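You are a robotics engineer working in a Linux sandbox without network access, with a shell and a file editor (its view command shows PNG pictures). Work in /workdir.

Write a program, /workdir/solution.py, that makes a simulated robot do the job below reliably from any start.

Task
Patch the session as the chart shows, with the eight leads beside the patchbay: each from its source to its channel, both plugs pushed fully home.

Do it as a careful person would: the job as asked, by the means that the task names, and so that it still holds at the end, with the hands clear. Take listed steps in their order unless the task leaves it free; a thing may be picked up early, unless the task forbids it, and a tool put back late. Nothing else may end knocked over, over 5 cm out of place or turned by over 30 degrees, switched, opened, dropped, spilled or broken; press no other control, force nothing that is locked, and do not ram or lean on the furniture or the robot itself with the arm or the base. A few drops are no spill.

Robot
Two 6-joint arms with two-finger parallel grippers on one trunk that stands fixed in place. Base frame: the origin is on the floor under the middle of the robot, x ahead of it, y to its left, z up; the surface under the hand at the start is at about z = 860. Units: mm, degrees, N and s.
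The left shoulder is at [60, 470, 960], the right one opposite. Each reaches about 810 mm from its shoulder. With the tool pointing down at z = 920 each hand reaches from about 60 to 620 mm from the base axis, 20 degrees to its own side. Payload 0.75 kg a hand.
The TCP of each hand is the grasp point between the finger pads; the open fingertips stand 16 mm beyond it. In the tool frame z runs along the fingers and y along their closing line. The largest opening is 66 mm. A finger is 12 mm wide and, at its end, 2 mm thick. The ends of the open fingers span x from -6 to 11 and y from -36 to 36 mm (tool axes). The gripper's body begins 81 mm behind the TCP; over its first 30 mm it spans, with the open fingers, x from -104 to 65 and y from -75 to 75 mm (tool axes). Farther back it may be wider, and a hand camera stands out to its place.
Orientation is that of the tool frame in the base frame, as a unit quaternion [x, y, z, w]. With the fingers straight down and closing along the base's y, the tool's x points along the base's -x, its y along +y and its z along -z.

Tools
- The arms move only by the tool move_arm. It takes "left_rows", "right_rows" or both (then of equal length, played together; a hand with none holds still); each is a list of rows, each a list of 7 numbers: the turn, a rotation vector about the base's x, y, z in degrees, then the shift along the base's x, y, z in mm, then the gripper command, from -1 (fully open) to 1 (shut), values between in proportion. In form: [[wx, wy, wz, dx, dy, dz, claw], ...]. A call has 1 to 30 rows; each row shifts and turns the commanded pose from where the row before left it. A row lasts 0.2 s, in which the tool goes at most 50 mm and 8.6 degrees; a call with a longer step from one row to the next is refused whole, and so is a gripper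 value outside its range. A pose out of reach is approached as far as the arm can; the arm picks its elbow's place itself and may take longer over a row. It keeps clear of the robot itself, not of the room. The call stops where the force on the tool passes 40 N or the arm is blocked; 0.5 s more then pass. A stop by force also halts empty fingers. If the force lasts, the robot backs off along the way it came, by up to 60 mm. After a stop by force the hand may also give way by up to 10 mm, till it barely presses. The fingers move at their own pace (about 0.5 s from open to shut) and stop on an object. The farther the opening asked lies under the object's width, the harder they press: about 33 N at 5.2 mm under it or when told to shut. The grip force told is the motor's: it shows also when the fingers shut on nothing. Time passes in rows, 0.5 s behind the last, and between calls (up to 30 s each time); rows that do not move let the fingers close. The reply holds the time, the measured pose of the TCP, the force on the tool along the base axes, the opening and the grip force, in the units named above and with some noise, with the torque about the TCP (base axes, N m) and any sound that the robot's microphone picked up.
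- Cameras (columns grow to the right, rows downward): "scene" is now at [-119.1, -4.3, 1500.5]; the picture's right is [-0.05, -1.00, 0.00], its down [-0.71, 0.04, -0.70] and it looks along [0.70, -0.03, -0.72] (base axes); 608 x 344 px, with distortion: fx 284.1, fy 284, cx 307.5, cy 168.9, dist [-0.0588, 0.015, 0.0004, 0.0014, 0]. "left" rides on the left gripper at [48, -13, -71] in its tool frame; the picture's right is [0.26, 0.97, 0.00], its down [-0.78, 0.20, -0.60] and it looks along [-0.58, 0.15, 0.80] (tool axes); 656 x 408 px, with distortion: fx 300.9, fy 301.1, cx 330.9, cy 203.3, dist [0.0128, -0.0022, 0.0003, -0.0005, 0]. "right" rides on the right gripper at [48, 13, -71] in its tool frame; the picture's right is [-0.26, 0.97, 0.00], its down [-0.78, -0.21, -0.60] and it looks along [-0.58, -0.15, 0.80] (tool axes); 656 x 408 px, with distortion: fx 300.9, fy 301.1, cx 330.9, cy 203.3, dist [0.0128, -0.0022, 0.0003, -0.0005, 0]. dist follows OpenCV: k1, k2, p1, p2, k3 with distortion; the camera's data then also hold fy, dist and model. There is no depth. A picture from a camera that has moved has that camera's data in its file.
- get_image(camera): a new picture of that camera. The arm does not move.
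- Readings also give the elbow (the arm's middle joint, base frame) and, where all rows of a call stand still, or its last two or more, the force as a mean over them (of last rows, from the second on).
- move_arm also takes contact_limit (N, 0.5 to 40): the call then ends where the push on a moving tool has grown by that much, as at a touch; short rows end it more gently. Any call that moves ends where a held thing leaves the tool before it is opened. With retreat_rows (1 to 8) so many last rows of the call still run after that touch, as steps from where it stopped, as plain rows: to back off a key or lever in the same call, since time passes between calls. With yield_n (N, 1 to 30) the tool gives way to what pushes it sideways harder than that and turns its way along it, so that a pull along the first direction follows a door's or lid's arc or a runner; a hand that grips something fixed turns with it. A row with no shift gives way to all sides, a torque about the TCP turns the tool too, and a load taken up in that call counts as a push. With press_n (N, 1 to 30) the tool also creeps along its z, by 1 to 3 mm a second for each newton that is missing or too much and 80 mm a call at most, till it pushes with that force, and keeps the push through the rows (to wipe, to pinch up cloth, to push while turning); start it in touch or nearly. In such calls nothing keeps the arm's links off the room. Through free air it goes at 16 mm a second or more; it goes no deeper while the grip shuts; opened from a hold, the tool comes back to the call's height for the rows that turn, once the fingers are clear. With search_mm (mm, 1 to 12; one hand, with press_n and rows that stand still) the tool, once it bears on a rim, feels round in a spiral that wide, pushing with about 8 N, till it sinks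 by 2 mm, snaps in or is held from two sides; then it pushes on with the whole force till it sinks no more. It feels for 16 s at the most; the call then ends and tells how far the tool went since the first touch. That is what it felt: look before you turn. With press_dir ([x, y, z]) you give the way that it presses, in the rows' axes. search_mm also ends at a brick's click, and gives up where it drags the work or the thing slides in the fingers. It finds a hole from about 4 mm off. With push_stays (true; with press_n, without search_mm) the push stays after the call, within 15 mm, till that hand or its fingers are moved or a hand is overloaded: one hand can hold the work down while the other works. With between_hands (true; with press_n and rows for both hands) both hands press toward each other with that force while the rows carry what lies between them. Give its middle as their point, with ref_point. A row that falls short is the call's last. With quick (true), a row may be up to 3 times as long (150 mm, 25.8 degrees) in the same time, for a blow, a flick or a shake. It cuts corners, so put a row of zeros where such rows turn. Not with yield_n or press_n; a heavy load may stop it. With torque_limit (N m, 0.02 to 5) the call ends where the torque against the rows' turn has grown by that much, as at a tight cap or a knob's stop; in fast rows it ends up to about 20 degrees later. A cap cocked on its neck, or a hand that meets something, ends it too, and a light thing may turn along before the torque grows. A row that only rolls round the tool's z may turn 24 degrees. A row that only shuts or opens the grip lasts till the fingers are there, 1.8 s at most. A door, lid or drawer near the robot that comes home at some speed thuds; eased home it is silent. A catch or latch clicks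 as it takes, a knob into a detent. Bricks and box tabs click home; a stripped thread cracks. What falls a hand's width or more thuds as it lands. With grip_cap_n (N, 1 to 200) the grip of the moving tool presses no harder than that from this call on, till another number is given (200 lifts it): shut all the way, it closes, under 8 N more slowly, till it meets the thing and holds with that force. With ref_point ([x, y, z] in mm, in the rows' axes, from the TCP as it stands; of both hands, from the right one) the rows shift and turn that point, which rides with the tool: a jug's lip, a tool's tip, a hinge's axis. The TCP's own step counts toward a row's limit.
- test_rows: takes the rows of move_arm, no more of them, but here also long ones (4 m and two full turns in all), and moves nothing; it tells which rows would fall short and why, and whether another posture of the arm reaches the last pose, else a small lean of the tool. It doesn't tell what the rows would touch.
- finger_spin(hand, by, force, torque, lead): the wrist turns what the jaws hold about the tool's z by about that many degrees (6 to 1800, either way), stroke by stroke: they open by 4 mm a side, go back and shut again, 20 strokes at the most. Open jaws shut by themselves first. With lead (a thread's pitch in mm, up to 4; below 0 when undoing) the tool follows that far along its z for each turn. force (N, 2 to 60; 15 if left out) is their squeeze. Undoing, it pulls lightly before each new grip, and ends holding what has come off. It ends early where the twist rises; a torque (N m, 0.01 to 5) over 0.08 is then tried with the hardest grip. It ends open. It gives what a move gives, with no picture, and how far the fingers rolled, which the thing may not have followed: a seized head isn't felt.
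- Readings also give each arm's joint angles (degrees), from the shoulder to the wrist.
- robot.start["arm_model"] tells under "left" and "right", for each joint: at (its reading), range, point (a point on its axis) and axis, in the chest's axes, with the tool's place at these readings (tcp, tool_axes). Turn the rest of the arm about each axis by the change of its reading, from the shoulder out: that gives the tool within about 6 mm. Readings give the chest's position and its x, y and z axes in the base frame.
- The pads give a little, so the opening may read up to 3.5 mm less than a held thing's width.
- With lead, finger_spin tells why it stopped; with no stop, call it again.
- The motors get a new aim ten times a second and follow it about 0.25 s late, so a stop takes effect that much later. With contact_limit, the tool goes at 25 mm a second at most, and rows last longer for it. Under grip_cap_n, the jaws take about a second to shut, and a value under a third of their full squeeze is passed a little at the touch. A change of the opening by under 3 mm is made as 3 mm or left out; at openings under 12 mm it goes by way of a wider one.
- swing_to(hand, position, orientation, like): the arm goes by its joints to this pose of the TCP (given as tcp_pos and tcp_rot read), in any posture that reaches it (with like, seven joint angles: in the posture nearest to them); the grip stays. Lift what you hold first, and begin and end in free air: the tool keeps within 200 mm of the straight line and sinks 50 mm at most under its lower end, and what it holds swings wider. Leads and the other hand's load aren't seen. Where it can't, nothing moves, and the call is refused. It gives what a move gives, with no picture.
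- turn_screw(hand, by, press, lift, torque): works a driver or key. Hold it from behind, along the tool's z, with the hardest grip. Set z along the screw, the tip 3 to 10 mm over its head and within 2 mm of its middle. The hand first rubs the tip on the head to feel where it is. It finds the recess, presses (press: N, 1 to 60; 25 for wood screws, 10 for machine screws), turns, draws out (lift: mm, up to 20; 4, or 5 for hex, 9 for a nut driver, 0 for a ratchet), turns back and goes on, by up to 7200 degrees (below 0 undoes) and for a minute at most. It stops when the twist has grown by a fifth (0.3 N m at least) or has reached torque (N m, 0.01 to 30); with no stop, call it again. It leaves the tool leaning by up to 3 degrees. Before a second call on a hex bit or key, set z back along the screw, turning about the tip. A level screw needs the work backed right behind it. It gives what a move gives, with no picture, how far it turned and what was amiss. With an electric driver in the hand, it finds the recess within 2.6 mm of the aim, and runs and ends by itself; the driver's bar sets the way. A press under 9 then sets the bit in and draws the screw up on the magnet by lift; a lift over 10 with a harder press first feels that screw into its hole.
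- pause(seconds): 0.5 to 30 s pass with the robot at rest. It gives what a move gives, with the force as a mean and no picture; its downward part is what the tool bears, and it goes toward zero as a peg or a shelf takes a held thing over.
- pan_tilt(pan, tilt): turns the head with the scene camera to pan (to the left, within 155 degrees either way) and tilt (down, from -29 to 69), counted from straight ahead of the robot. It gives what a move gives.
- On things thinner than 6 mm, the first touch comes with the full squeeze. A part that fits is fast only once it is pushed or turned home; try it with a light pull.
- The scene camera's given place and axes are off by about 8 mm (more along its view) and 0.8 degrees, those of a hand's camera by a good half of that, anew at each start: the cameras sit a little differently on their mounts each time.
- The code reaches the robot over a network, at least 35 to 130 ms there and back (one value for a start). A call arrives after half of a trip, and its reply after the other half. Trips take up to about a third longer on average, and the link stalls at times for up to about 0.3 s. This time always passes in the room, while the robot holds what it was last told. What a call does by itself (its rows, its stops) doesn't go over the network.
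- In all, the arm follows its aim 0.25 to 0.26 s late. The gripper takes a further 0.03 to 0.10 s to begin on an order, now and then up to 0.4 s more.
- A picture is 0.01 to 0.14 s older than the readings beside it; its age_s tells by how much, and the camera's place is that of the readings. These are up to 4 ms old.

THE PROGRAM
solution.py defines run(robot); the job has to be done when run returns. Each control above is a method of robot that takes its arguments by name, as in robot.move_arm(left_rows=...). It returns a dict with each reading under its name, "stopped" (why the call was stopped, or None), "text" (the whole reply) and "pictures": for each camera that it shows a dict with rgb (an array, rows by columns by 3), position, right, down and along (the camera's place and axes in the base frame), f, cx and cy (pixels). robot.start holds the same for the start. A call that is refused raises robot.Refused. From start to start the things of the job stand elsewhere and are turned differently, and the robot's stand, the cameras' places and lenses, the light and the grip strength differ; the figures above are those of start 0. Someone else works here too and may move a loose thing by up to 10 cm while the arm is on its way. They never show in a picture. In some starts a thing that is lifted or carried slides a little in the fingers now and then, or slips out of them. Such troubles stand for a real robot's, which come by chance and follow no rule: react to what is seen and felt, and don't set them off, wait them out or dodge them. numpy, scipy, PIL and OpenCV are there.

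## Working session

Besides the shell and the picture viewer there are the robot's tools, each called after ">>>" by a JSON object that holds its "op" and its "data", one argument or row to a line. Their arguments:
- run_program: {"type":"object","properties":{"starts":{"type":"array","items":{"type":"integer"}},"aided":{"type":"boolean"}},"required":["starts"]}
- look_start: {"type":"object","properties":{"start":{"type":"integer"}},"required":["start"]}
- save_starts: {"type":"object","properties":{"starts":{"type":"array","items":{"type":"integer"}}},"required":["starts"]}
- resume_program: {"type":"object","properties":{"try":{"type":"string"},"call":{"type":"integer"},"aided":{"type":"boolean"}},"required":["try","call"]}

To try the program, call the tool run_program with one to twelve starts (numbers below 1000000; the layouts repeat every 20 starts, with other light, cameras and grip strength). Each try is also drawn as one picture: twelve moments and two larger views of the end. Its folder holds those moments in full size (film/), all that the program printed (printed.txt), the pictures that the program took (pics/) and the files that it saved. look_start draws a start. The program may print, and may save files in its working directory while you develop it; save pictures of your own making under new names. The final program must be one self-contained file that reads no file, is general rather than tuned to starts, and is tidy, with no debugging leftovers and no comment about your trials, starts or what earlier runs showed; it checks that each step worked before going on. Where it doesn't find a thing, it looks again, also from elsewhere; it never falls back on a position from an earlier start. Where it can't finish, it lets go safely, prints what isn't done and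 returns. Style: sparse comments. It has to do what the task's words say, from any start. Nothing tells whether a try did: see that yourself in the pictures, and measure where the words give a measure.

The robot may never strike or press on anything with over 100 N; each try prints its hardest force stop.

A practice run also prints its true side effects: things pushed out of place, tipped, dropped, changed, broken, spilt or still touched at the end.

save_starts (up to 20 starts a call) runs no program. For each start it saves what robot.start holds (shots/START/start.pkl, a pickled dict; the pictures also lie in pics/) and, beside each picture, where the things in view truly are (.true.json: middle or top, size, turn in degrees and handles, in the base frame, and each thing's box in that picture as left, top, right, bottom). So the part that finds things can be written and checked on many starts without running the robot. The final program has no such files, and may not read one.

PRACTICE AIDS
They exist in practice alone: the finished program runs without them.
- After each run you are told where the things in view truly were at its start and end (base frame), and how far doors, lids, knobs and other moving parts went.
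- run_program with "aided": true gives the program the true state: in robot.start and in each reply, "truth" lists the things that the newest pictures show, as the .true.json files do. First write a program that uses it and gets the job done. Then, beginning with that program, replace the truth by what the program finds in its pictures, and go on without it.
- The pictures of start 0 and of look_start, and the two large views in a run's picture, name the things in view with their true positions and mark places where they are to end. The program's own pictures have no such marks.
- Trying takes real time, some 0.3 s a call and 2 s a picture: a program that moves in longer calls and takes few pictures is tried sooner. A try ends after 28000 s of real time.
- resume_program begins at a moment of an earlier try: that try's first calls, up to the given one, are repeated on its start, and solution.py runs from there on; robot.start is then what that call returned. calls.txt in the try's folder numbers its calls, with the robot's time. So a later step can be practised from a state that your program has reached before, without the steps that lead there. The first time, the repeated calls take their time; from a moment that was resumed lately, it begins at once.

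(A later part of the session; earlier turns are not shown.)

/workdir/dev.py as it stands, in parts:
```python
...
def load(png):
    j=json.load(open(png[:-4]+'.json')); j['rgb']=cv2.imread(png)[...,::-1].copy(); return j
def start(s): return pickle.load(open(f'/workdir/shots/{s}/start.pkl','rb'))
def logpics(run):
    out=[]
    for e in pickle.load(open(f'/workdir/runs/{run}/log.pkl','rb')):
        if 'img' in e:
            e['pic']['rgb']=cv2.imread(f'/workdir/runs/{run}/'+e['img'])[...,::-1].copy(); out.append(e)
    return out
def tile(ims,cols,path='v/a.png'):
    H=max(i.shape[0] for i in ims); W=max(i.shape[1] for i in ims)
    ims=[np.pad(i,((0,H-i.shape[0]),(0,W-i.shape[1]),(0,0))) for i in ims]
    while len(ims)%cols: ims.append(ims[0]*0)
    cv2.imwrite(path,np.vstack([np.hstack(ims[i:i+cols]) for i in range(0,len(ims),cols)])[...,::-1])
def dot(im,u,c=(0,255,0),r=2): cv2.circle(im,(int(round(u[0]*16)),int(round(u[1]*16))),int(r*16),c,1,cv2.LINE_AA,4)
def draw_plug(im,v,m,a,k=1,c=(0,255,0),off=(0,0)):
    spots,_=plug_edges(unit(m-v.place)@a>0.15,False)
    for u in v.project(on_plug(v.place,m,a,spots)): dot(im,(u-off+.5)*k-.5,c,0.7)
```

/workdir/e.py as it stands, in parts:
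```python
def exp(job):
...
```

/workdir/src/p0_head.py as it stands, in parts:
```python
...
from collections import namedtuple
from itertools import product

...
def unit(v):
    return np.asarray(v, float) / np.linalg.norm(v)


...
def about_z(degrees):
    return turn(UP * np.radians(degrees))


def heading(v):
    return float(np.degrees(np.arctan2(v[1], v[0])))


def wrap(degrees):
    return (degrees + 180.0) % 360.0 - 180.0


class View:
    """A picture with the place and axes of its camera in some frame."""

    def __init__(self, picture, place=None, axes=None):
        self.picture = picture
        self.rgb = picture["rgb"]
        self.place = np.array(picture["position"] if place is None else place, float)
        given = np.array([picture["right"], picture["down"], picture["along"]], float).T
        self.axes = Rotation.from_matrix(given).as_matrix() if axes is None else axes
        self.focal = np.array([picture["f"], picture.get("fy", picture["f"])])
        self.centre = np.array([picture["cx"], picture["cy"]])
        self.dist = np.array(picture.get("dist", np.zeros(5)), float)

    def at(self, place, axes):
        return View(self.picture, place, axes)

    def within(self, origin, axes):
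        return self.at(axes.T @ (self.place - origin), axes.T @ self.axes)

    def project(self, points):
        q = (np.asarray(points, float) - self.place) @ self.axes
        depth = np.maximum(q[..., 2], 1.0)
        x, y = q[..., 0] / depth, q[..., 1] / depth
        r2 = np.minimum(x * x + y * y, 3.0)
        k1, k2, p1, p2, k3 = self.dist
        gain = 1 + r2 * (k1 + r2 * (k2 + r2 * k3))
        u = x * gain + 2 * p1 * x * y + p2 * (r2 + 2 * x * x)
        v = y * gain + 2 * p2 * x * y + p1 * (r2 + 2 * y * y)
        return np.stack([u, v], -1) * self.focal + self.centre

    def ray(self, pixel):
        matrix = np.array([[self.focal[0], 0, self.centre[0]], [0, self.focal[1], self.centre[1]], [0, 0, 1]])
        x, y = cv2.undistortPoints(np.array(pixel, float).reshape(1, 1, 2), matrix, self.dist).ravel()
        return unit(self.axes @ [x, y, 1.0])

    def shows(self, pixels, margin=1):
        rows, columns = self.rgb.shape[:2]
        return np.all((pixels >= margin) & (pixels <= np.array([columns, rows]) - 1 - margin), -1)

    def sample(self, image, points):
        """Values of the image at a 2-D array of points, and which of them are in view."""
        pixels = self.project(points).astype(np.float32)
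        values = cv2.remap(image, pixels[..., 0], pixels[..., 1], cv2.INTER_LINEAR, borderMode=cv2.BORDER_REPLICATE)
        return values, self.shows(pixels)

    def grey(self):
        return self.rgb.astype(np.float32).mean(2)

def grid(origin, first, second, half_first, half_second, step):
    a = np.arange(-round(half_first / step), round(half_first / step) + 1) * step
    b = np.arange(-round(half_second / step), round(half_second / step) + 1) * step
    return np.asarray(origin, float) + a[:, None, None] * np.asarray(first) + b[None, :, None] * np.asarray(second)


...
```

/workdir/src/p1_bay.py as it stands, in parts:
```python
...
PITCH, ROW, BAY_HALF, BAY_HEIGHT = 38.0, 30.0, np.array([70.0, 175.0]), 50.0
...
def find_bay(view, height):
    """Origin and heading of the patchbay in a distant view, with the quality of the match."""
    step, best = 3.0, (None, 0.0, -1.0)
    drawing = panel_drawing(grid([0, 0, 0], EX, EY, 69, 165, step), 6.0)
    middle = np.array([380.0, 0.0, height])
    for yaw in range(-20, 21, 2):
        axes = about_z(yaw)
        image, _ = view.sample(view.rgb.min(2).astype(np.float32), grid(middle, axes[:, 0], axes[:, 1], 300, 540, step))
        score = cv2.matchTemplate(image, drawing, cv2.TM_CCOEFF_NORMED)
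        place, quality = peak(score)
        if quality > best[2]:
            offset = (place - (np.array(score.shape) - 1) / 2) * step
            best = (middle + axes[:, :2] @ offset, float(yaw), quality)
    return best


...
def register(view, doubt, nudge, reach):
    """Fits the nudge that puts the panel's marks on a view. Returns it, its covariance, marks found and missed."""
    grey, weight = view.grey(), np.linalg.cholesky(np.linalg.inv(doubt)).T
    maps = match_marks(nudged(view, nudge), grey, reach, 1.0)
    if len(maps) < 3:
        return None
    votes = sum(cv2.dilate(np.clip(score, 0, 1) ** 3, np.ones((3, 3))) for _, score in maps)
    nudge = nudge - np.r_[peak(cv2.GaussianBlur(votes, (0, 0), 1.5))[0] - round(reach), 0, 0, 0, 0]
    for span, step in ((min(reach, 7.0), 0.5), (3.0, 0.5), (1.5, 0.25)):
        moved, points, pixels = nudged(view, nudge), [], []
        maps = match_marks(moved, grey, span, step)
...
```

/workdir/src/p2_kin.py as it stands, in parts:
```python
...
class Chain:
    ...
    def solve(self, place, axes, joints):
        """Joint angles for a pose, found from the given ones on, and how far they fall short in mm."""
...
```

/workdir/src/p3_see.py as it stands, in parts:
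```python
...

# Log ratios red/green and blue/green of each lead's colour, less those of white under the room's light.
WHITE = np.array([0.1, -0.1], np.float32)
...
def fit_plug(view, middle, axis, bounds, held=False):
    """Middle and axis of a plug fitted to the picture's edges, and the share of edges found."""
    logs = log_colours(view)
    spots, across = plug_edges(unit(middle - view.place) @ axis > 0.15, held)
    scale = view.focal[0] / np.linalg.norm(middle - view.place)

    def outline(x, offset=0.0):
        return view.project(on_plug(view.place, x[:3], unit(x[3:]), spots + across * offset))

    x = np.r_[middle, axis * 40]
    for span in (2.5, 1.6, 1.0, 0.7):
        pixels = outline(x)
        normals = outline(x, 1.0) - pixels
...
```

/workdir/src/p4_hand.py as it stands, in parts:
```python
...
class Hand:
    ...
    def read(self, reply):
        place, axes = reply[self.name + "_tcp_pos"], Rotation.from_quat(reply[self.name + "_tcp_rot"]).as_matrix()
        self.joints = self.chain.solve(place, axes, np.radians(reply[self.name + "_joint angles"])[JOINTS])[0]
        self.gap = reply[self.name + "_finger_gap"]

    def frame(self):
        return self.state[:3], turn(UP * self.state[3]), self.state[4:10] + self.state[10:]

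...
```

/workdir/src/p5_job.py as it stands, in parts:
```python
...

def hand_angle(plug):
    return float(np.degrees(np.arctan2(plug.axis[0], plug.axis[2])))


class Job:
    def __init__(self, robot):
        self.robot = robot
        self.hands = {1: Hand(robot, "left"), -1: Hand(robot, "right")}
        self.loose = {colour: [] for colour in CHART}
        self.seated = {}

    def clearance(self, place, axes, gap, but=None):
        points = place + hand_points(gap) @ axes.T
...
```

View /workdir/v/a.png

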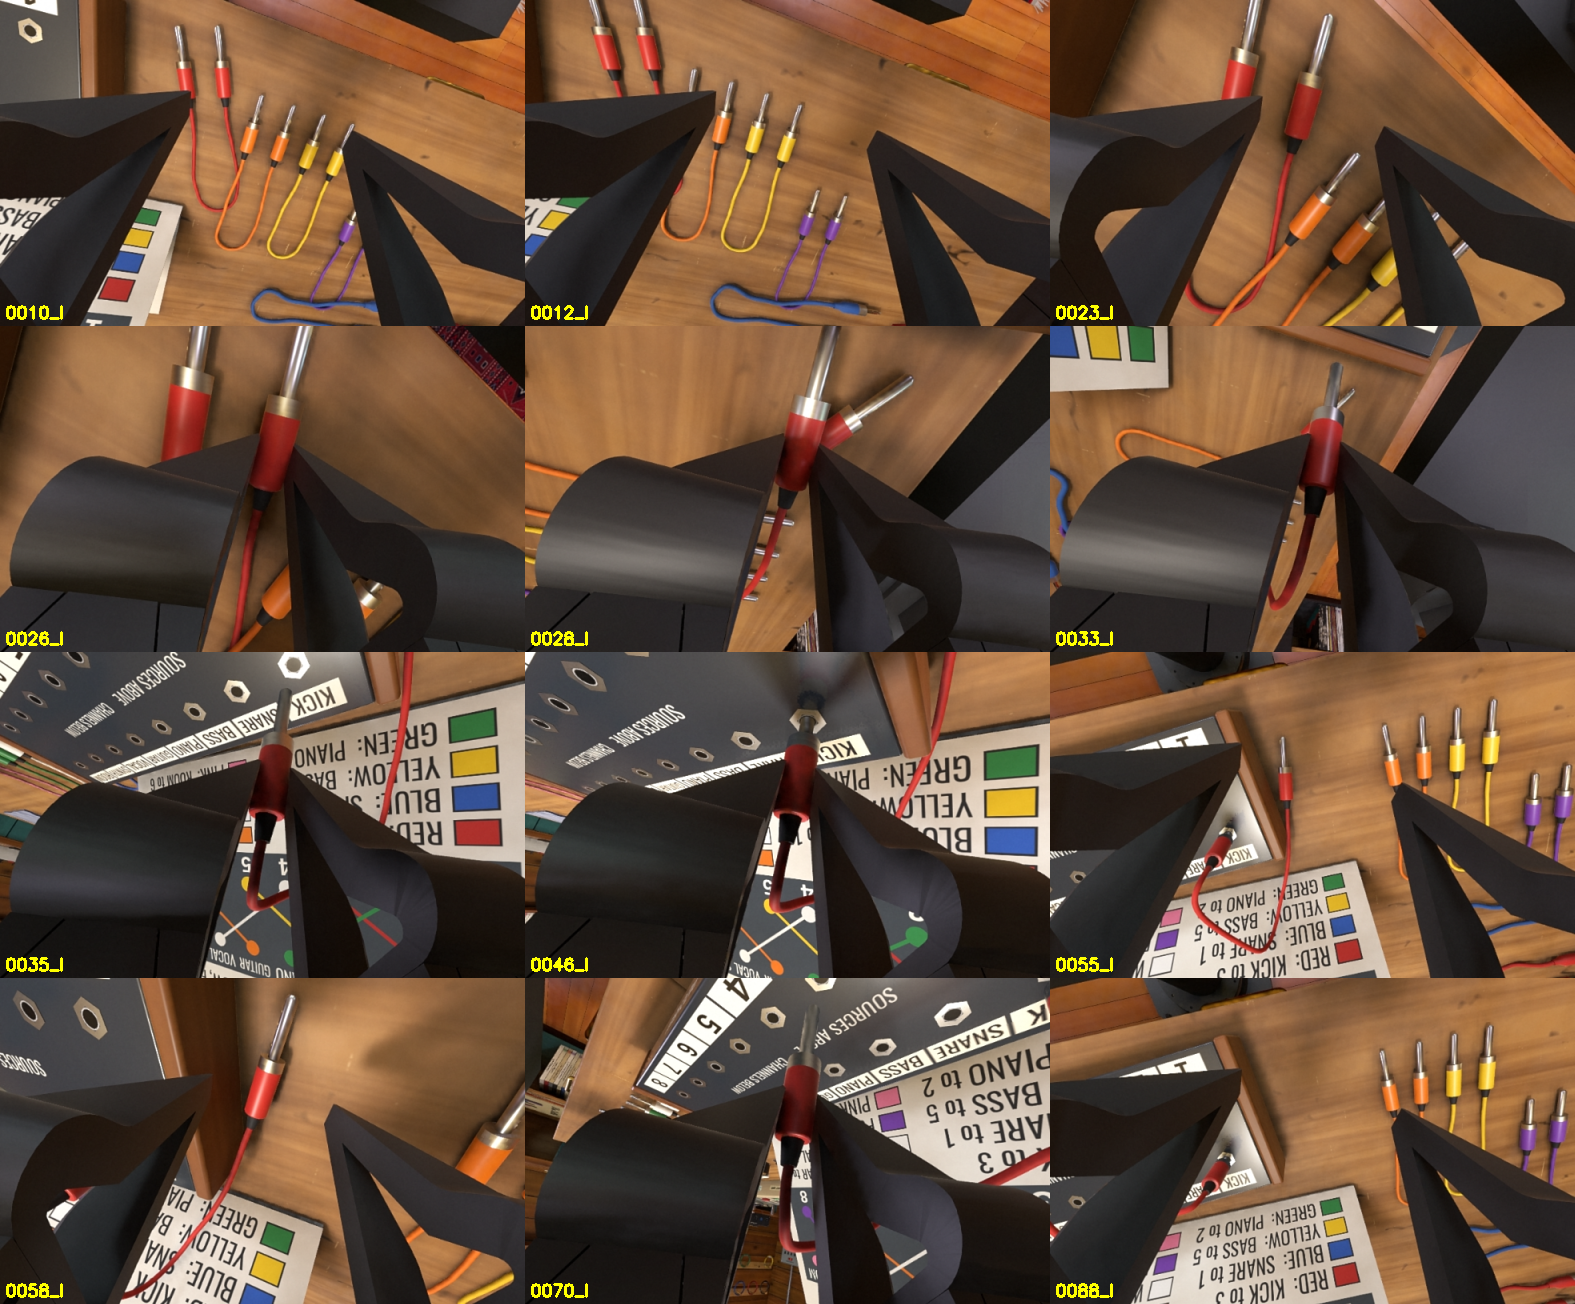

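```bash
cd /workdir && cp -r src src_old && python3 - <<'E'
import re
s=open('src/p0_head.py').read()
a=s.index('class View:'); b=s.index('def grid(')
s=s[:a]+'''class View:
    """A picture, freed of distortion, with the place and axes of its camera in some frame."""

    def __init__(self, picture, white=(0.0, 0.0)):
        self.picture = picture  #DEV
        self.lens = np.array([[picture["f"], 0, picture["cx"]], [0, picture.get("fy", picture["f"]), picture["cy"]], [0, 0, 1]])
        self.size = picture["rgb"].shape[1::-1]
        maps = cv2.initUndistortRectifyMap(self.lens, np.array(picture.get("dist", np.zeros(5)), float), None,
                                           self.lens, self.size, cv2.CV_32FC1)
        self.rgb = cv2.remap(picture["rgb"], *maps, cv2.INTER_CUBIC, borderMode=cv2.BORDER_REPLICATE)
        self.logs = np.log(cv2.GaussianBlur(self.rgb.astype(np.float32), (0, 0), 0.6) + 8)
        self.chroma = self.logs[..., [0, 2]] - self.logs[..., [1]] - np.float32(white)
        self.place = np.array(picture["position"], float)
        self.axes = Rotation.from_matrix(np.array([picture["right"], picture["down"], picture["along"]], float).T).as_matrix()

    def at(self, place, axes):
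        view = copy(self)
        view.place, view.axes = place, axes
        return view

    def within(self, origin, axes):
        return self.at(axes.T @ (self.place - origin), axes.T @ self.axes)

    def project(self, points):
        rays = (np.asarray(points, float) - self.place) @ (self.axes @ self.lens.T)
        return rays[..., :2] / np.maximum(rays[..., 2:], 1.0)

    def ray(self, pixel):
        return unit(self.axes @ np.linalg.solve(self.lens, [*pixel, 1.0]))

    def shows(self, pixels, margin=1):
        return np.all((pixels >= margin) & (pixels <= np.array(self.size) - 1 - margin), -1)

    def sample(self, image, points):
        """Values of the image at a 2-D array of points; zero where they are out of view."""
        return cv2.remap(image, self.project(points).astype(np.float32), None, cv2.INTER_LINEAR)


'''+s[b:]
s=s.replace("from itertools","from copy import copy\nfrom itertools")
s=s.replace("return np.asarray(v, float) / np.linalg.norm(v)","return np.asarray(v, float) / np.linalg.norm(v, axis=-1, keepdims=True)")
open('src/p0_head.py','w').write(s)
s=open('src/p1_bay.py').read()
s=s.replace("image, _ = view.sample","image = view.sample").replace("view.focal[0]","view.lens[0, 0]").replace("view.grey()","view.rgb.astype(np.float32).mean(2)")
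open('src/p1_bay.py','w').write(s)
s=open('src/p3_see.py').read()
s=s[:s.index('# Log ratios')]+'''def white_of(view):
    """The colour cast of a camera, from the brightest of the nearly grey pixels."""
    grey = np.abs(view.chroma).max(2) < 0.35
    light = view.logs.mean(2)
    return np.median(view.chroma[grey & (light >= np.percentile(light[grey], 90))], 0)


# Log ratios red/green and blue/green of each lead's colour, less those of white.
TINTS = {"red": (1.0, -0.12), "orange": (0.59, -0.88), "yellow": (0.16, -1.15), "green": (-0.62, -0.47),
         "blue": (-0.35, 0.58), "purple": (0.41, 0.7), "pink": (0.52, 0.16), "white": (0.0, 0.0)}
# A plug, measured from the middle of its coloured body toward its tip.
TIP, COLLAR, BODY, BOOT = 50.0, 20.0, 14.0, -22.0
SHAFT_RADIUS, COLLAR_RADIUS, RADIUS, BOOT_RADII = 3.2, 6.8, 7.0, (4.2, 3.0)
Plug = namedtuple("Plug", "middle axis quality", defaults=[1.0])


def likeness(view, colour):
    """How much each pixel looks like this lead, from 0 to 1."""
    tint = np.float32(TINTS[colour])
    if colour == "white":
        return np.exp(-(view.chroma ** 2).sum(2) / 0.06) * np.clip((view.logs.mean(2) - 4.0) / 0.7, 0, 1)
    strength = np.clip(view.chroma @ tint / (tint @ tint), 0.85, 1.2 if colour == "pink" else 1.8)
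    miss = ((view.chroma - strength[..., None] * tint) ** 2).sum(2)
    return np.exp(-miss / (0.075 * strength ** 2)) * np.clip((view.logs.max(2) - 3.0) / 0.5, 0, 1)


def edge_field(view, blur):
    """Per pixel, a vector of twice the angle of the gradient; its length is 1 on the crest of a clear edge."""
    image = cv2.GaussianBlur(np.dstack([view.logs.mean(2), view.chroma]), (0, 0), blur)
    dx, dy = (cv2.Scharr(image, -1, *order, scale=(blur + 0.8) / 13) for order in ((1, 0), (0, 1)))
    field = np.dstack([(dx * dx - dy * dy).sum(2), (2 * dx * dy).sum(2)])
    crest = cv2.dilate(np.linalg.norm(field, axis=2), np.ones((2 * round(blur) + 3,) * 2))
    return field / (crest + 0.15 ** 2)[..., None]


def plug_outline(from_behind, held):
    """Spots on a plug's edges (along it, across the sight, toward the eye), the way they run, and their weights."""
    def sides(weight, count, first, last):
        return [((along, k * radius, 0), (last[0] - first[0], k * (last[1] - first[1]), 0), weight / count / 2)
                for along, radius in np.linspace(first, last, count) for k in (-1, 1)]

    def arc(weight, along, radius, angles, near=1):
        return [((along, k * radius * np.sin(a), near * radius * np.cos(a)), (0, k * np.cos(a), -near * np.sin(a)),
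                 weight / len(angles) / 2) for a in angles for k in (-1, 1)]

    near = 1 if from_behind else -1
    edges = sides(2.0, 7, (COLLAR + 7, SHAFT_RADIUS), (TIP - 3, SHAFT_RADIUS))
    edges += sides(0.6, 2, (BODY + 2, COLLAR_RADIUS), (COLLAR - 1.5, COLLAR_RADIUS))
    edges += sides(0.8 if held else 2.5, 6, (3 - BODY, RADIUS), (BODY - 2, RADIUS))
    edges += sides(0.8, 3, (BOOT + 1, BOOT_RADII[1] + 0.15), (BOOT + 5, BOOT_RADII[1] + 0.75))
    edges += arc(1.0, TIP, 2.6, (0.15, 0.5), near) + arc(0.8, COLLAR, COLLAR_RADIUS, (0.65, 0.95), near)
    edges += arc(1.5, BODY, RADIUS, (0.15, 0.5, 0.85)) + arc(0.8, -BODY, RADIUS, (0.75, 1.05), -near)
    edges += arc(1.0, -BODY, BOOT_RADII[0] if from_behind else RADIUS, (0.1, 0.35))
    edges += arc(0.5, BOOT, BOOT_RADII[1], (0.3,))
    spots, ways, weights = (np.float32(part) for part in zip(*edges))
    return np.vstack([spots, spots + 0.5 * unit(ways)]).astype(np.float32), weights / weights.sum()


class PlugMatcher:
    """Scores poses of a plug of one colour against a view. A pose is the middle followed by the axis."""

    def __init__(self, view, colour, held=False):
        self.view, self.colour, self.held = view, colour, held
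        self.like, self.light = likeness(view, colour), view.logs.max(2)
        self.fields = {blur: edge_field(view, blur) for blur in (2.0, 0.7)}
        self.outlines = np.array([plug_outline(behind, held)[0] for behind in (False, True)])
        self.weights = plug_outline(True, held)[1]

    def pixels(self, poses, spots):
        sight, axis = poses[:, :3] - self.view.place, unit(poses[:, 3:])
        side, camera = unit(np.cross(axis, sight)), self.view.axes @ self.view.lens.T
        frames = np.stack([axis, side, np.cross(axis, side)], 1) @ camera
        rays = np.float32(spots) @ np.float32(frames) + np.float32(sight @ camera)[:, None]
        return rays[..., :2] / np.maximum(rays[..., 2:], 1)

    def mean(self, image, poses, alongs, acrosses, radius):
        spots = [(s, a, np.sqrt(max(radius ** 2 - a * a, 0))) for s in alongs for a in acrosses]
        return cv2.remap(image, self.pixels(poses, spots), None, cv2.INTER_LINEAR).mean(1)

    def areas(self, poses):
        """How well the coloured body and the black boot fit, up to 1."""
        length = np.linspace(-11, 11, 5)
        body = self.mean(self.like, poses, length, (-4.5, 0, 4.5), RADIUS)
        around = self.mean(self.like, poses, length, (-9.5, 9.5), 0) + 0.4 * self.mean(self.like, poses, (-19,), (0,), 3.5)
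        if self.colour != "white":
            around += 0.4 * self.mean(self.like, poses, (17.5, 30), (-2, 2), 5)
        darker = (self.mean(self.light, poses, (-8, 8, 17), (-3, 3), RADIUS)
                  - self.mean(self.light, poses, (-18, -20.5), (0,), 3.5))
        return body * (0.6 + 0.4 * np.clip(darker / 0.7, -1, 1)) - 0.5 * around

    def edges(self, poses, blur=0.7):
        """How well the edges fit, up to 1."""
        behind = np.sum((poses[:, :3] - self.view.place) * poses[:, 3:], 1) > 0
        spots, ahead = np.split(self.pixels(poses, self.outlines[behind.astype(int)]), 2, 1)
        u, v = np.moveaxis(ahead - spots, 2, 0)
        field = cv2.remap(self.fields[blur], np.ascontiguousarray(spots), None, cv2.INTER_LINEAR)
        return (field[..., 0] * (v * v - u * u) - field[..., 1] * 2 * u * v) / (u * u + v * v + 1e-6) @ self.weights

    def fit(self, poses, cost):
        """The best plug found by differential evolution from these poses on; `cost` rates a pose's unlikeliness."""
        random = np.random.default_rng(0)
        scores = self.areas(poses) - cost(poses)
        poses = poses[np.argsort(-scores)[:200]]
        for blur, rounds in ((2.0, 14), (0.7, 22)):
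            def rate(poses):
                return self.edges(poses, blur) + 0.5 * self.areas(poses) - cost(poses)

            scores = rate(poses)
            for _ in range(rounds):
                best = poses[np.argsort(-scores)[random.integers(0, 25, len(poses))]]
                first, second = poses[random.integers(0, len(poses), (2, len(poses)))]
                step = random.uniform(0.1, 0.7, (len(poses), 1))
                trials = poses + random.uniform(0, 1.2, step.shape) * (best - poses) + step * (first - second)
                trials += random.normal(0, blur, poses.shape) * [0.08, 0.08, 0.08, 0.003, 0.003, 0.003]
                trials[:, 3:] = unit(trials[:, 3:])
                rated = rate(trials)
                poses, scores = np.where((rated > scores)[:, None], trials, poses), np.maximum(rated, scores)
        best = poses[[np.argmax(scores)]]
        self.last = float(self.edges(best)[0]), float(self.areas(best)[0])  #DEV
        return Plug(best[0, :3], best[0, 3:], float(self.edges(best)[0] * np.clip(self.areas(best)[0] / 0.4, 0, 1)))


def floor_at(points):
    return np.where(np.all(np.abs(np.asarray(points)[..., :2]) <= BAY_HALF, -1), 0.0, -BAY_HEIGHT)


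def height_over_floor(poses):
    """How far the lowest point of each plug is above the desk or the panel."""
    level = np.sqrt(np.clip(1 - poses[:, 5] ** 2, 0, 1))
    points = [(poses[:, :3] + along * poses[:, 3:], radius) for along, radius in
              ((TIP - 1, SHAFT_RADIUS), (COLLAR, RADIUS), (-BODY, RADIUS))]
    return np.min([point[:, 2] - radius * level - floor_at(point) for point, radius in points], 0)


def loose_plugs(view, colour, around, within):
    """The plugs of a colour that a view shows within some distance of a point, best first."""
    def cost(poses):
        height = height_over_floor(poses)
        return 0.02 * np.clip(-2 - height, 0, 50) + 0.006 * np.clip(np.abs(height), 0, 12) + 0.15 * np.clip(poses[:, 5] - 0.1, 0, 1)

    matcher, random, plugs = PlugMatcher(view, colour), np.random.default_rng(0), []
    solid = cv2.GaussianBlur(cv2.erode(matcher.like, np.ones((7, 7))), (0, 0), 4)
    spots = np.argwhere((solid == cv2.dilate(solid, np.ones((15, 15)))) & (solid > 0.1))
    for row, column in sorted(spots, key=lambda spot: -solid[tuple(spot)])[:30]:
        ray = view.ray((column, row))
        points = view.place + np.arange(55, 500, 2.0)[:, None] * ray
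        above = np.logical_and.accumulate(points[:, 2] > floor_at(points) + 1)
        points = points[above & (points[:, 2] < 90) & (np.linalg.norm((points - around)[:, :2], axis=1) < within)]
        if not len(points) or any(np.linalg.norm(np.cross(plug.middle - view.place, ray)) < 13 for plug in plugs):
            continue
        middles = points[-1 - (len(points) * random.random(3000) ** 3).astype(int)] + random.normal(0, 3, (3000, 3))
        axes = unit(random.normal(0, 1, (3000, 3)) * [1, 1, 0.5])
        poses = np.c_[middles, axes]
        if np.max(matcher.areas(poses) - cost(poses)) > 0.3:
            plug = matcher.fit(poses, cost)
            if plug.quality > 0.3 and all(np.linalg.norm(plug.middle - other.middle) > 10 for other in plugs):
                plugs.append(plug)
    return sorted(plugs, key=lambda plug: -plug.quality)


def hand_angle(plug):
    return float(np.degrees(np.arctan2(plug.axis[0], plug.axis[2])))


def held_plug(view, colour, expected, slide, swing):
    """The plug between the fingers, from a view in the tool's frame. It is expected within `slide` mm and `swing` degrees."""
    def cost(poses):
        moved = np.linalg.norm(poses[:, :3] - expected.middle, axis=1) / slide
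        turned = np.degrees(np.linalg.norm(poses[:, 3:] - expected.axis, axis=1)) / swing
        return 0.02 * ((poses[:, 1] / 0.7) ** 2 + (poses[:, 4] / 0.03) ** 2) + 0.04 * np.log1p(moved ** 2 + turned ** 2)

    random = np.random.default_rng(0)
    angles = np.radians(hand_angle(expected) + random.normal(0, 2 * swing + 5, 4000))
    middles = expected.middle * [1, 0, 1] + random.normal(0, 1, (4000, 3)) * [slide + 3, 0.4, slide + 3]
    return PlugMatcher(view, colour, held=True).fit(np.c_[middles, np.sin(angles), 0 * angles, np.cos(angles)], cost)
'''
open('src/p3_see.py','w').write(s)
s=open('src/p5_job.py').read()
a=s.index('def hand_angle'); b=s.index('class Job')
open('src/p5_job.py','w').write(s[:a]+s[b:])
s=open('dev.py').read()
s=s[:s.index('def draw_plug')]+'''def draw_plug(im,v,m,a,k=1,c=(0,255,0),off=(0,0)):
    spots=plug_outline((m-v.place)@a>0,False)[0]; M=PlugMatcher.__new__(PlugMatcher); M.view=v
    for u in M.pixels(np.r_[m,a][None],spots[:len(spots)//2])[0]: dot(im,(u-off+.5)*k-.5,c,0.6)
def crop_plug(v,p,text='',size=(130,170),k=2,gamma=.7):
    u=np.round(v.project(p.middle+p.axis*12)); off=u-np.array(size)//2
    im=cv2.warpAffine(v.rgb,np.array([[k,0,(-off[0]+.5)*k-.5],[0,k,(-off[1]+.5)*k-.5]]),(int(size[0]*k),int(size[1]*k)),flags=cv2.INTER_CUBIC)
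    im=(255*(im/255.)**gamma).astype(np.uint8); draw_plug(im,v,p.middle,p.axis,k,off=off); cv2.putText(im,text,(2,13),0,.45,(255,255,255),1); return im
def recs(run):
    R=pickle.load(open(f'/workdir/runs/{run}/recs.pkl','rb'))
    for r in R:
        def view(r=r):
            return View(dict(r['pic'],rgb=cv2.imread(f'/workdir/runs/{run}/'+r['file'])[...,::-1].copy()),r.get('white',(.09,-.1))).at(r['place'],r['axes'])
        r['view']=view
    return R
'''
open('dev.py','w').write(s)
E
cat > t13.py <<'E'
from dev import *
ims=[]
for s in (0,1,3,12):
    for r in recs(f'011_start{s}'):
        if r['kind']!='held': continue
        v=r['view'](); t=time.time(); P,A=r['pose']
        e=Plug(np.array([5.,0,11]),unit([1,0,.8]))
        p=held_plug(v,'red',e,6,25); a=A@p.axis
        T=[t for t in r['truth'] if t['name']=='red patch plug']; T=min(T,key=lambda t:abs(t['centre'][2]-910-(P+A@(p.middle+14*p.axis))[2]))
        print(s,r['file'][3:7],p.middle,'ang %.1f side %.1f q %.2f'%(hand_angle(p),np.degrees(p.axis[1]),p.quality),'tilt %.0f true %d'%(np.degrees(np.arccos(-a[2])),T['tilt']),'dz %.1f'%((P+A@(p.middle+14*p.axis))[2]+910-T['centre'][2]),'%.2fs'%(time.time()-t))
        ims.append(crop_plug(v,p,'%d %s %.0f %.2f'%(s,r['file'][3:7],hand_angle(p),p.quality),(100,230),1.6))
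tile(ims[:30],10)
E
python3 t13.py
```

```text
0 0026 [ 6.03 -0.02 11.21] ang 62.8 side 0.6 q 0.44 tilt 80 true 90 dz -1.3 0.15s
0 0033 [ 3.94  0.19 12.13] ang 32.4 side 1.3 q 0.55 tilt 33 true 35 dz 1.4 0.14s
0 0035 [ 3.63  0.17 12.58] ang 32.6 side 0.9 q 0.47 tilt 3 true 4 dz 0.6 0.14s
0 0037 [ 3.57  0.19 12.59] ang 32.4 side 1.0 q 0.48 tilt 2 true 1 dz 0.0 0.14s
0 0039 [ 3.76  0.19 12.28] ang 32.8 side 0.9 q 0.46 tilt 17 true 16 dz 0.7 0.14s
0 0041 [ 3.94  0.12 11.93] ang 32.5 side 1.1 q 0.50 tilt 12 true 10 dz 0.8 0.14s
0 0043 [ 3.08  0.36 13.96] ang 35.4 side 0.4 q 0.49 tilt 6 true 8 dz -0.1 0.15s
0 0046 [ 2.83  0.41 14.07] ang 38.3 side 0.3 q 0.41 tilt 3 true 0 dz -1.5 0.14s
0 0050 [ 3.48  0.23 10.43] ang 37.0 side 1.6 q 0.41 tilt 5 true 2 dz 0.1 0.14s
0 0061 [ 6.93  0.47 10.31] ang 90.1 side -1.1 q 0.46 tilt 83 true 82 dz -0.8 0.16s
0 0068 [ 6.42 -0.01 10.27] ang 34.6 side 0.6 q 0.57 tilt 36 true 38 dz 1.3 0.16s
0 0070 [ 5.83  0.19 11.66] ang 36.3 side 0.0 q 0.40 tilt 3 true 3 dz -0.3 0.15s
0 0072 [ 5.6   0.23 12.36] ang 37.9 side -0.3 q 0.55 tilt 7 true 6 dz -0.4 0.15s
0 0074 [ 5.59  0.25 12.33] ang 37.9 side -0.2 q 0.48 tilt 2 true 0 dz -0.9 0.15s
0 0076 [ 5.63  0.26 12.23] ang 37.4 side -0.1 q 0.51 tilt 5 true 4 dz -0.6 0.15s
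0 0078 [ 5.51  0.29 12.51] ang 38.4 side -0.4 q 0.53 tilt 8 true 6 dz -0.5 0.15s
0 0081 [ 5.23  0.45 13.04] ang 42.7 side -0.8 q 0.37 tilt 3 true 0 dz -1.1 0.14s
0 0083 [ 5.67  0.25 12.07] ang 48.9 side -1.8 q 0.34 tilt 6 true 1 dz -0.5 0.15s
1 0026 [ 3.46  0.22 14.81] ang 99.9 side 0.2 q 0.42 tilt 87 true 90 dz -3.3 0.14s
1 0033 [ 3.37  0.1  11.22] ang 32.0 side 0.8 q 0.57 tilt 33 true 34 dz 0.2 0.15s
1 0035 [ 1.62  0.42 14.79] ang 38.6 side -0.5 q 0.58 tilt 21 true 15 dz -1.7 0.15s
1 0037 [ 1.95  0.32 14.12] ang 35.7 side -0.1 q 0.44 tilt 3 true 0 dz -1.1 0.14s
1 0039 [ 2.04  0.36 13.84] ang 35.9 side -0.1 q 0.46 tilt 1 true 1 dz -1.4 0.14s
1 0041 [ 1.69  0.5  14.74] ang 38.3 side 0.2 q 0.48 tilt 1 true 4 dz -1.0 0.15s
1 0043 [ 2.71  0.19 12.49] ang 34.6 side 0.4 q 0.51 tilt 15 true 16 dz 0.3 0.15s
1 0046 [ 1.76 -0.02 13.85] ang 12.4 side -0.5 q 0.01 tilt 68 true 71 dz -3.0 0.15s
1 0050 [ 5.65  0.45 11.73] ang 38.9 side -0.6 q 0.02 tilt 44 true 74 dz -12.4 0.16s
3 0026 [ 8.89  0.48 11.52] ang 95.4 side -0.6 q 0.42 tilt 91 true 90 dz -1.1 0.15s
3 0033 [ 5.61  0.65 13.63] ang 107.8 side 0.9 q 0.39 tilt 108 true 110 dz -4.4 0.15s
3 0035 [ 3.81  0.72 17.58] ang 104.9 side -0.2 q 0.32 tilt 69 true 73 dz -3.2 0.15s
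3 0037 [8.18 0.42 8.44] ang 110.6 side -1.6 q 0.27 tilt 17 true 16 dz -3.8 0.15s
3 0039 [ 5.87  0.23 13.39] ang 109.0 side 1.2 q 0.32 tilt 2 true 1 dz -0.4 0.16s
12 0026 [ 8.26  0.25 10.2 ] ang 94.5 side -0.2 q 0.44 tilt 91 true 90 dz 0.2 0.15s
12 0033 [7.27 0.49 7.11] ang 115.0 side 0.1 q 0.38 tilt 115 true 118 dz 1.7 0.15s
```

View /workdir/v/a.png

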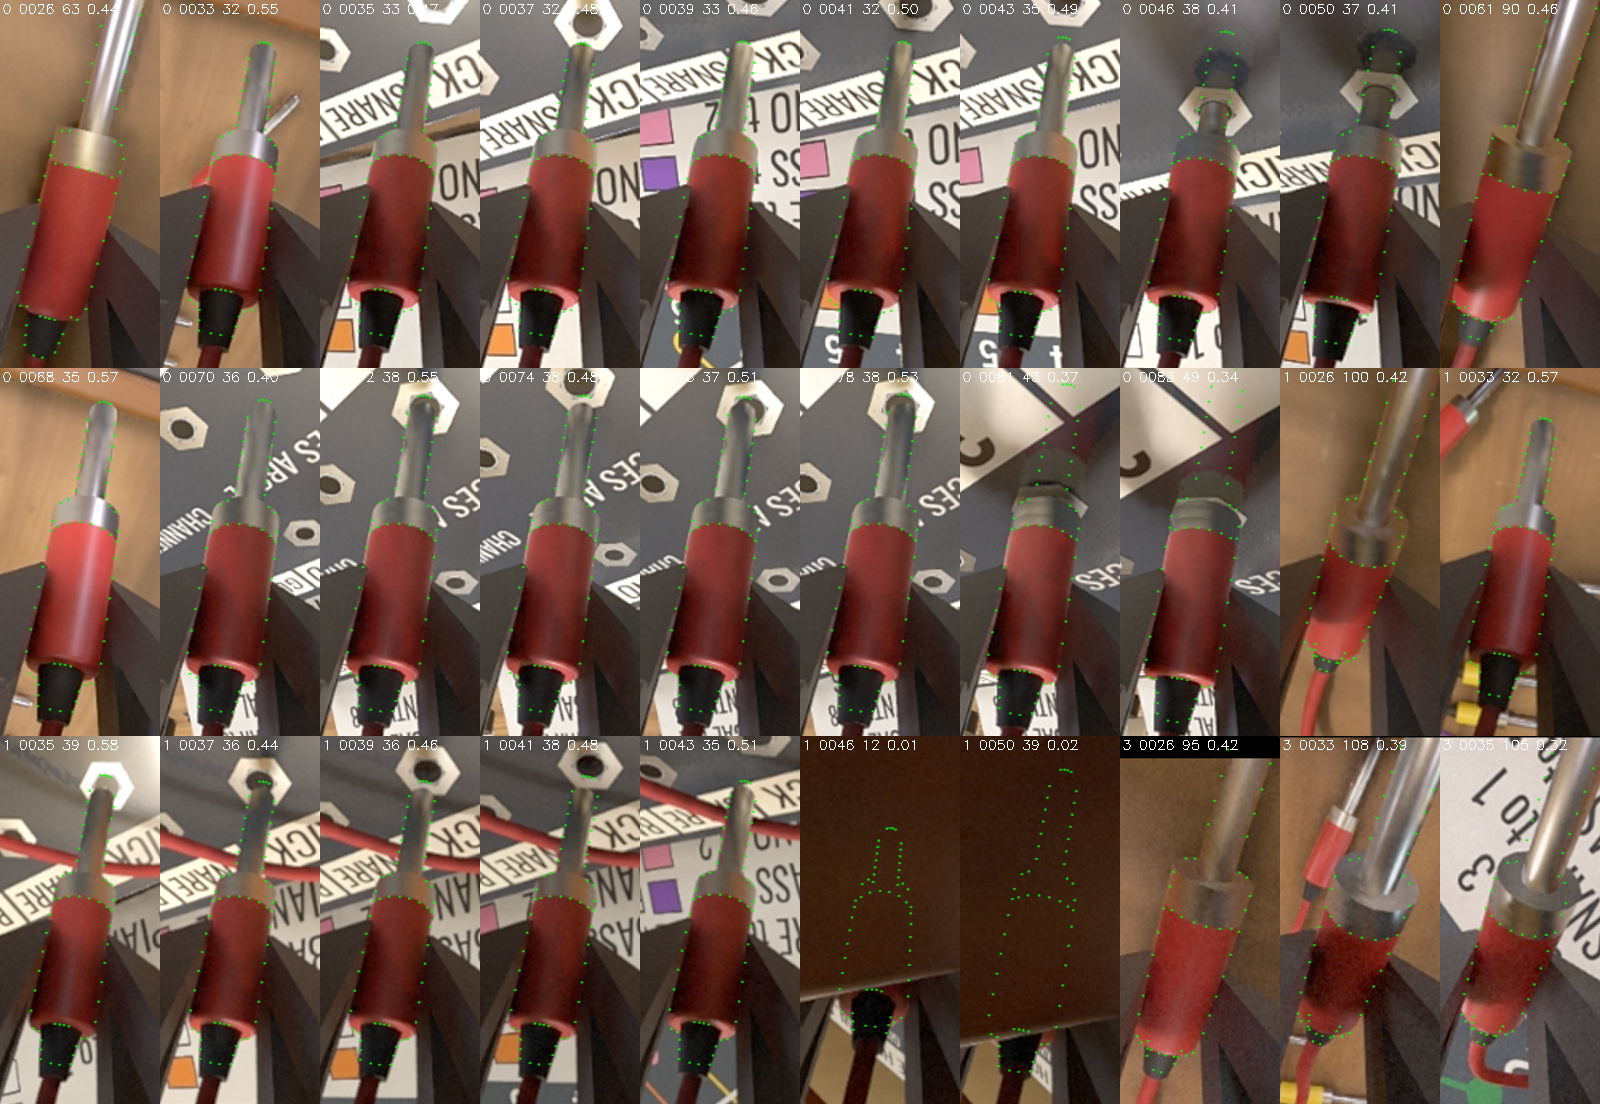

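```bash
cd /workdir && cat > t14.py <<'E'
from dev import *
import sys
# calibrate the plug's dimensions on close views
S=[]
for s in (0,1,3,12):
    for r in recs(f'011_start{s}'):
        n=int(r['file'][3:7])
        if r['kind']=='held' and (n in(26,33,61,68) or (s,n) in((0,37),(0,72),(1,39),(3,35))):
            v=r['view'](); p=held_plug(v,'red',Plug(np.array([5.,0,11]),unit([1,0,.8])),6,25); S.append([PlugMatcher(v,'red',True),np.r_[p.middle,p.axis]])
        if r['kind']=='look' and n in(23,58):
            v=r['view']()
            for c in('red','orange'):
                for p in loose_plugs(v,c,np.zeros(3),600):
                    print(s,n,c,p.middle,p.axis,p.quality)
                    if p.quality>.4: S.append([PlugMatcher(v,c),np.r_[p.middle,p.axis]])
print(len(S))
D=dict(tip=50,tr=2.6,sr=3.2,col=20,cr=6.8,front=14,back=-14,br0=4.2,br1=3.0,boot=-22)
def table(behind,held,D):
    def sides(weight, count, first, last):
        return [((along, k * radius, 0), (last[0] - first[0], k * (last[1] - first[1]), 0), weight / count / 2) for along, radius in np.linspace(first, last, count) for k in (-1, 1)]
    def arc(weight, along, radius, angles, near=1):
        return [((along, k * radius * np.sin(a), near * radius * np.cos(a)), (0, k * np.cos(a), -near * np.sin(a)), weight / len(angles) / 2) for a in angles for k in (-1, 1)]
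    near=1 if behind else -1; br=lambda s:D['br0']+(D['br1']-D['br0'])*(s-D['back'])/(D['boot']-D['back'])
    G=[sides(2,7,(27,D['sr']),(47,D['sr'])),sides(.6,2,(16,D['cr']),(18.5,D['cr'])),sides(.8 if held else 2.5,6,(-11,7),(12,7)),sides(.8,3,(-22,br(-22)),(-17,br(-17))),
       arc(1,D['tip'],D['tr'],(.15,.5),near),arc(.8,D['col'],D['cr'],(.65,.95),near),arc(1.5,D['front'],7,(.15,.5,.85)),arc(.8,D['back'],7,(.75,1.05),-near),arc(1,D['back'],D['br0'] if behind else 7,(.1,.35)),arc(.5,D['boot'],D['br1'],(.3,))]
    spots,ways,w=(np.float32(p) for p in zip(*sum(G,[])))
    return np.vstack([spots,spots+.5*unit(ways)]).astype(np.float32),w/w.sum(),[len(g) for g in G]
rng=np.random.default_rng(0)
def total(D,commit=False):
    out=[]
    for e in S:
        M,x=e; M.outlines=np.array([table(b,M.held,D)[0] for b in(False,True)])
        ray=unit(x[:3]-M.view.place); P=np.tile(x,(60,1)); P[1:,:3]+=rng.normal(0,.15,(59,3))+ray*rng.normal(0,1.5,(59,1)); P[1:,3:]=unit(P[1:,3:]+rng.normal(0,.004,(59,3))+ray*rng.normal(0,.03,(59,1))); sc=M.edges(P)
        for _ in range(22):
            b=P[np.argsort(-sc)[rng.integers(0,8,60)]]; a,c=P[rng.integers(0,60,(2,60))]; T=P+rng.uniform(0,1.2,(60,1))*(b-P)+rng.uniform(.1,.7,(60,1))*(a-c); T[:,3:]=unit(T[:,3:]); t=M.edges(T); P=np.where((t>sc)[:,None],T,P); sc=np.maximum(sc,t)
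        out.append(sc.max())
        if commit: e[1]=P[np.argmax(sc)]
    return np.mean(out)
for it in range(2):
    for k,st in (('boot',1),('col',.5),('back',.4),('br0',.2),('br1',.2),('cr',.15),('sr',.1),('tip',.7),('tr',.5)):
        vals=D[k]+st*np.arange(-3,4)/(1+it); sc=[total(dict(D,**{k:x})) for x in vals]; D[k]=float(vals[np.argmax(sc)]); total(D,True)
        print(k,D[k],np.round(np.array(sc)*100,1))
print(D)
E
time python3 t14.py
```

```text
0 23 red [-26.52 270.87 -42.45] [-0.96 -0.29  0.04] 0.531311571598053
0 23 orange [ 26.6  309.33 -43.53] [-1.    0.08  0.01] 0.4777454137802124
0 23 orange [ 30.09 345.22 -43.43] [-0.99  0.11 -0.08] 0.4525403380393982
0 58 red [ 10.8  195.91 -38.28] [-0.95  0.25 -0.18] 0.5473548769950867
0 58 red [190.6  -52.36 -17.66] [ 0.65 -0.46 -0.61] 0.30808302760124207
0 58 orange [ 22.15 310.13 -40.63] [-0.92 -0.2   0.34] 0.37567687034606934
1 23 red [ 26.72 240.84 -45.9 ] [-1.   -0.03 -0.  ] 0.4643331468105316
1 23 red [ 14.66 205.9  -37.96] [-0.9   0.1   0.42] 0.3585192859172821
1 23 red [226.34 187.39  24.65] [ 0.07  0.99 -0.13] 0.3354530334472656
1 23 orange [-25.99 313.25 -44.16] [-1.  -0.1 -0. ] 0.45119136571884155
1 23 orange [-22.51 277.08 -44.18] [-0.99 -0.11  0.02] 0.4114425778388977
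1 58 red [ 55.81 200.32 -17.27] [ 0.18  0.75 -0.64] 0.5491971969604492
3 23 red [ 13.   239.84 -47.37] [-1.   -0.04 -0.  ] 0.4607910215854645
3 23 red [  4.14 204.47 -39.66] [-0.94  0.03  0.35] 0.3107984960079193
12 23 red [  9.74 238.63 -44.99] [-1.   -0.04  0.  ] 0.46795088052749634
12 23 red [  4.65 202.63 -41.47] [-0.96  0.01  0.26] 0.37841299176216125
12 23 orange [  8.6  275.09 -45.8 ] [-1.   -0.04  0.  ] 0.4181745946407318
12 23 orange [ -2.9  305.28 -38.96] [-0.91 -0.28  0.32] 0.3069708049297333
25
boot -24.0 [49.  50.8 49.5 48.1 47.  46.9 46.6]
col 20.5 [50.1 50.5 50.5 51.4 52.7 52.2 51. ]
back -14.0 [49.1 50.2 51.7 52.4 51.4 50.9 49.8]
br0 4.2 [52.4 52.7 52.8 52.9 52.7 52.4 52.1]
br1 2.8 [52.1 52.6 52.9 52.9 52.6 52.1 51.3]
cr 6.95 [51.  51.7 52.4 52.9 53.2 53.2 52.8]
sr 2.9000000000000004 [54.2 54.1 53.8 53.2 52.5 51.7 50.8]
tip 50.0 [52.4 53.  53.7 54.2 53.8 53.3 52.9]
tr 1.1 [55.1 54.9 54.5 54.2 53.7 53.3 52.9]
boot -24.0 [52.5 53.5 54.8 55.1 54.  52.7 51.6]
col 20.5 [54.4 54.8 55.1 55.1 54.6 54.1 53.5]
back -13.8 [52.6 53.6 54.6 55.1 55.1 54.6 53.7]
br0 4.3 [54.8 55.  55.1 55.1 55.2 55.2 55.1]
br1 2.8 [54.7 54.9 55.1 55.2 55.1 54.9 54.7]
cr 6.95 [54.8 55.  55.1 55.2 55.1 54.8 54.6]
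sr 2.9000000000000004 [54.8 55.  55.1 55.2 55.1 55.  54.8]
tip 50.35 [54.1 54.5 54.8 55.2 55.3 55.1 54.8]
tr 0.6000000000000001 [55.4 55.4 55.4 55.3 55.1 54.9 54.7]
{'tip': 50.35, 'tr': 0.6000000000000001, 'sr': 2.9000000000000004, 'col': 20.5, 'cr': 6.95, 'front': 14, 'back': -13.8, 'br0': 4.3, 'br1': 2.8, 'boot': -24.0}
real	0m36.201s
user	0m35.978s
sys	0m0.420s
```

```bash
cd /workdir && python3 - <<'E'
s=open('src/p3_see.py').read()
s=s.replace("TIP, COLLAR, BODY, BOOT = 50.0, 20.0, 14.0, -22.0\nSHAFT_RADIUS, COLLAR_RADIUS, RADIUS, BOOT_RADII = 3.2, 6.8, 7.0, (4.2, 3.0)","TIP, COLLAR, BODY, BOOT = 50.0, 20.3, 14.0, -24.0\nSHAFT_RADIUS, RADIUS, BOOT_RADII = 3.0, 7.0, (4.3, 2.8)")
s=s.replace("COLLAR_RADIUS","RADIUS")
s=s.replace("(BOOT + 1, BOOT_RADII[1] + 0.15), (BOOT + 5, BOOT_RADII[1] + 0.75)","(BOOT + 1, BOOT_RADII[1] + 0.15), (BOOT + 6, BOOT_RADII[1] + 0.9)")
s=s.replace("arc(1.0, TIP, 2.6, (0.15, 0.5), near)","arc(0.8, TIP + 0.2, 0.8, (0.3,), near)")
s=s.replace("(-18, -20.5), (0,), 3.5","(-19, -22), (0,), 3.3").replace("(-19,), (0,), 3.5)","(-20,), (0,), 3.3)")
s=s.replace("0.15 * np.clip(poses[:, 5] - 0.1, 0, 1)","0.3 * np.clip(poses[:, 5] - 0.05, 0, 0.4)")
open('src/p3_see.py','w').write(s)
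E
cat > t10.py <<'E'
from dev import *
SIDE={'l':('red','orange','yellow','purple'),'r':('blue','white','green','pink')}
rows=[];ims=[];t0=time.time();n=0
for s in (1,3,4,8,9,14,16,19):
    o,yaw,q=find_bay(View(start(s)['pictures']['scene']),910); L=[e for e in logpics(f'007_start{s}') if '_s_' not in e['img']]
    W={h:white_of(View([e for e in L if f'_{h}_in' in e['img']][0]['pic'])) for h in 'lr'}; print(s,W)
    for e in L[:4]:
        h=e['img'].split('_')[1]; side=1 if h=='l' else -1; v=View(e['pic'],W[h]).within(o,about_z(yaw))
        for c in SIDE[h]:
            n+=1
            for k,p in enumerate(loose_plugs(v,c,np.array([0,side*300,0]),330)):
                rows.append((s,e['img'],c,k,p)); ims.append((p.quality,crop_plug(v,p,'%s %.2f z%.0f %.0f'%(c[:2],p.quality,p.middle[2],np.degrees(p.axis[2])),(80,100),2)))
print((time.time()-t0)/n,len(rows))
for c in TINTS: print(c,np.sort([r[4].quality for r in rows if r[2]==c]).round(2))
d=[]
for a,b in zip(rows,rows[1:]):
    if a[:3]==b[:3] and b[3]==1 and b[4].quality>.45: a,b=a[4],b[4]; d.append((wrap(heading(a.axis)-heading(b.axis)),np.linalg.norm(a.middle-b.middle)-36,a.middle[2]-b.middle[2],np.degrees(a.axis[2]),np.degrees(b.axis[2])))
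print(len(d),np.percentile(np.abs(d),[50,80,95],axis=0))
ims.sort(key=lambda x:x[0]); tile([i for s,i in ims][:50],10)
E
python3 t10.py
```

```text
1 {'l': array([ 0.08, -0.12], dtype=float32), 'r': array([ 0.09, -0.12], dtype=float32)}
3 {'l': array([ 0.1 , -0.13], dtype=float32), 'r': array([ 0.11, -0.1 ], dtype=float32)}
4 {'l': array([ 0.03, -0.01], dtype=float32), 'r': array([ 0.08, -0.09], dtype=float32)}
8 {'l': array([ 0.1 , -0.09], dtype=float32), 'r': array([ 0.08, -0.07], dtype=float32)}
9 {'l': array([ 0.09, -0.15], dtype=float32), 'r': array([ 0.06, -0.08], dtype=float32)}
14 {'l': array([ 0.1 , -0.14], dtype=float32), 'r': array([ 0.06, -0.13], dtype=float32)}
16 {'l': array([ 0.09, -0.13], dtype=float32), 'r': array([ 0.13, -0.24], dtype=float32)}
19 {'l': array([ 0.06, -0.05], dtype=float32), 'r': array([ 0.12, -0.07], dtype=float32)}
0.4446417335420847 215
red [0.33 0.36 0.36 0.37 0.4  0.44 0.44 0.44 0.44 0.44 0.44 0.45 0.45 0.48 0.49 0.52 0.53 0.55 0.55 0.55 0.57 0.57 0.57 0.59 0.59 0.6  0.62 0.62]
orange [0.35 0.38 0.4  0.41 0.43 0.44 0.44 0.46 0.47 0.49 0.49 0.49 0.5  0.51 0.51 0.52 0.52 0.53 0.54 0.54 0.54 0.54 0.54 0.54 0.55 0.56 0.56 0.56 0.56 0.57 0.6 ]
yellow [0.3  0.33 0.33 0.34 0.4  0.42 0.43 0.46 0.46 0.47 0.47 0.47 0.48 0.49 0.49 0.51 0.51 0.51 0.54 0.54 0.56 0.56 0.57 0.57 0.58]
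green [0.39 0.45 0.47 0.48 0.49 0.52 0.56 0.58 0.6  0.61 0.61 0.62 0.62 0.62 0.62 0.62 0.63 0.63 0.65 0.66 0.68 0.69]
blue [0.32 0.41 0.42 0.43 0.46 0.46 0.47 0.47 0.49 0.52 0.52 0.52 0.53 0.55 0.55 0.56 0.57 0.57 0.58 0.59 0.6  0.62 0.63 0.66]
purple [0.46 0.49 0.49 0.49 0.5  0.51 0.52 0.52 0.52 0.54 0.56 0.56 0.56 0.57 0.57 0.57 0.58 0.58 0.59 0.59 0.61 0.61 0.61]
pink [0.39 0.42 0.44 0.47 0.48 0.5  0.5  0.51 0.51 0.55 0.56 0.57 0.57 0.58 0.6  0.61]
white [0.31 0.31 0.31 0.31 0.31 0.31 0.31 0.32 0.32 0.32 0.32 0.32 0.33 0.34 0.35 0.38 0.39 0.39 0.39 0.41 0.42 0.43 0.44 0.45 0.46 0.47 0.5  0.5  0.53 0.55 0.55 0.56 0.57 0.57 0.57 0.57 0.57 0.58 0.59
 0.59 0.59 0.6  0.6  0.6  0.61 0.63]
66 [[0.43 0.44 0.34 2.41 2.54]
 [0.99 0.77 1.22 3.63 3.69]
 [1.92 2.24 2.95 8.83 7.79]]
```

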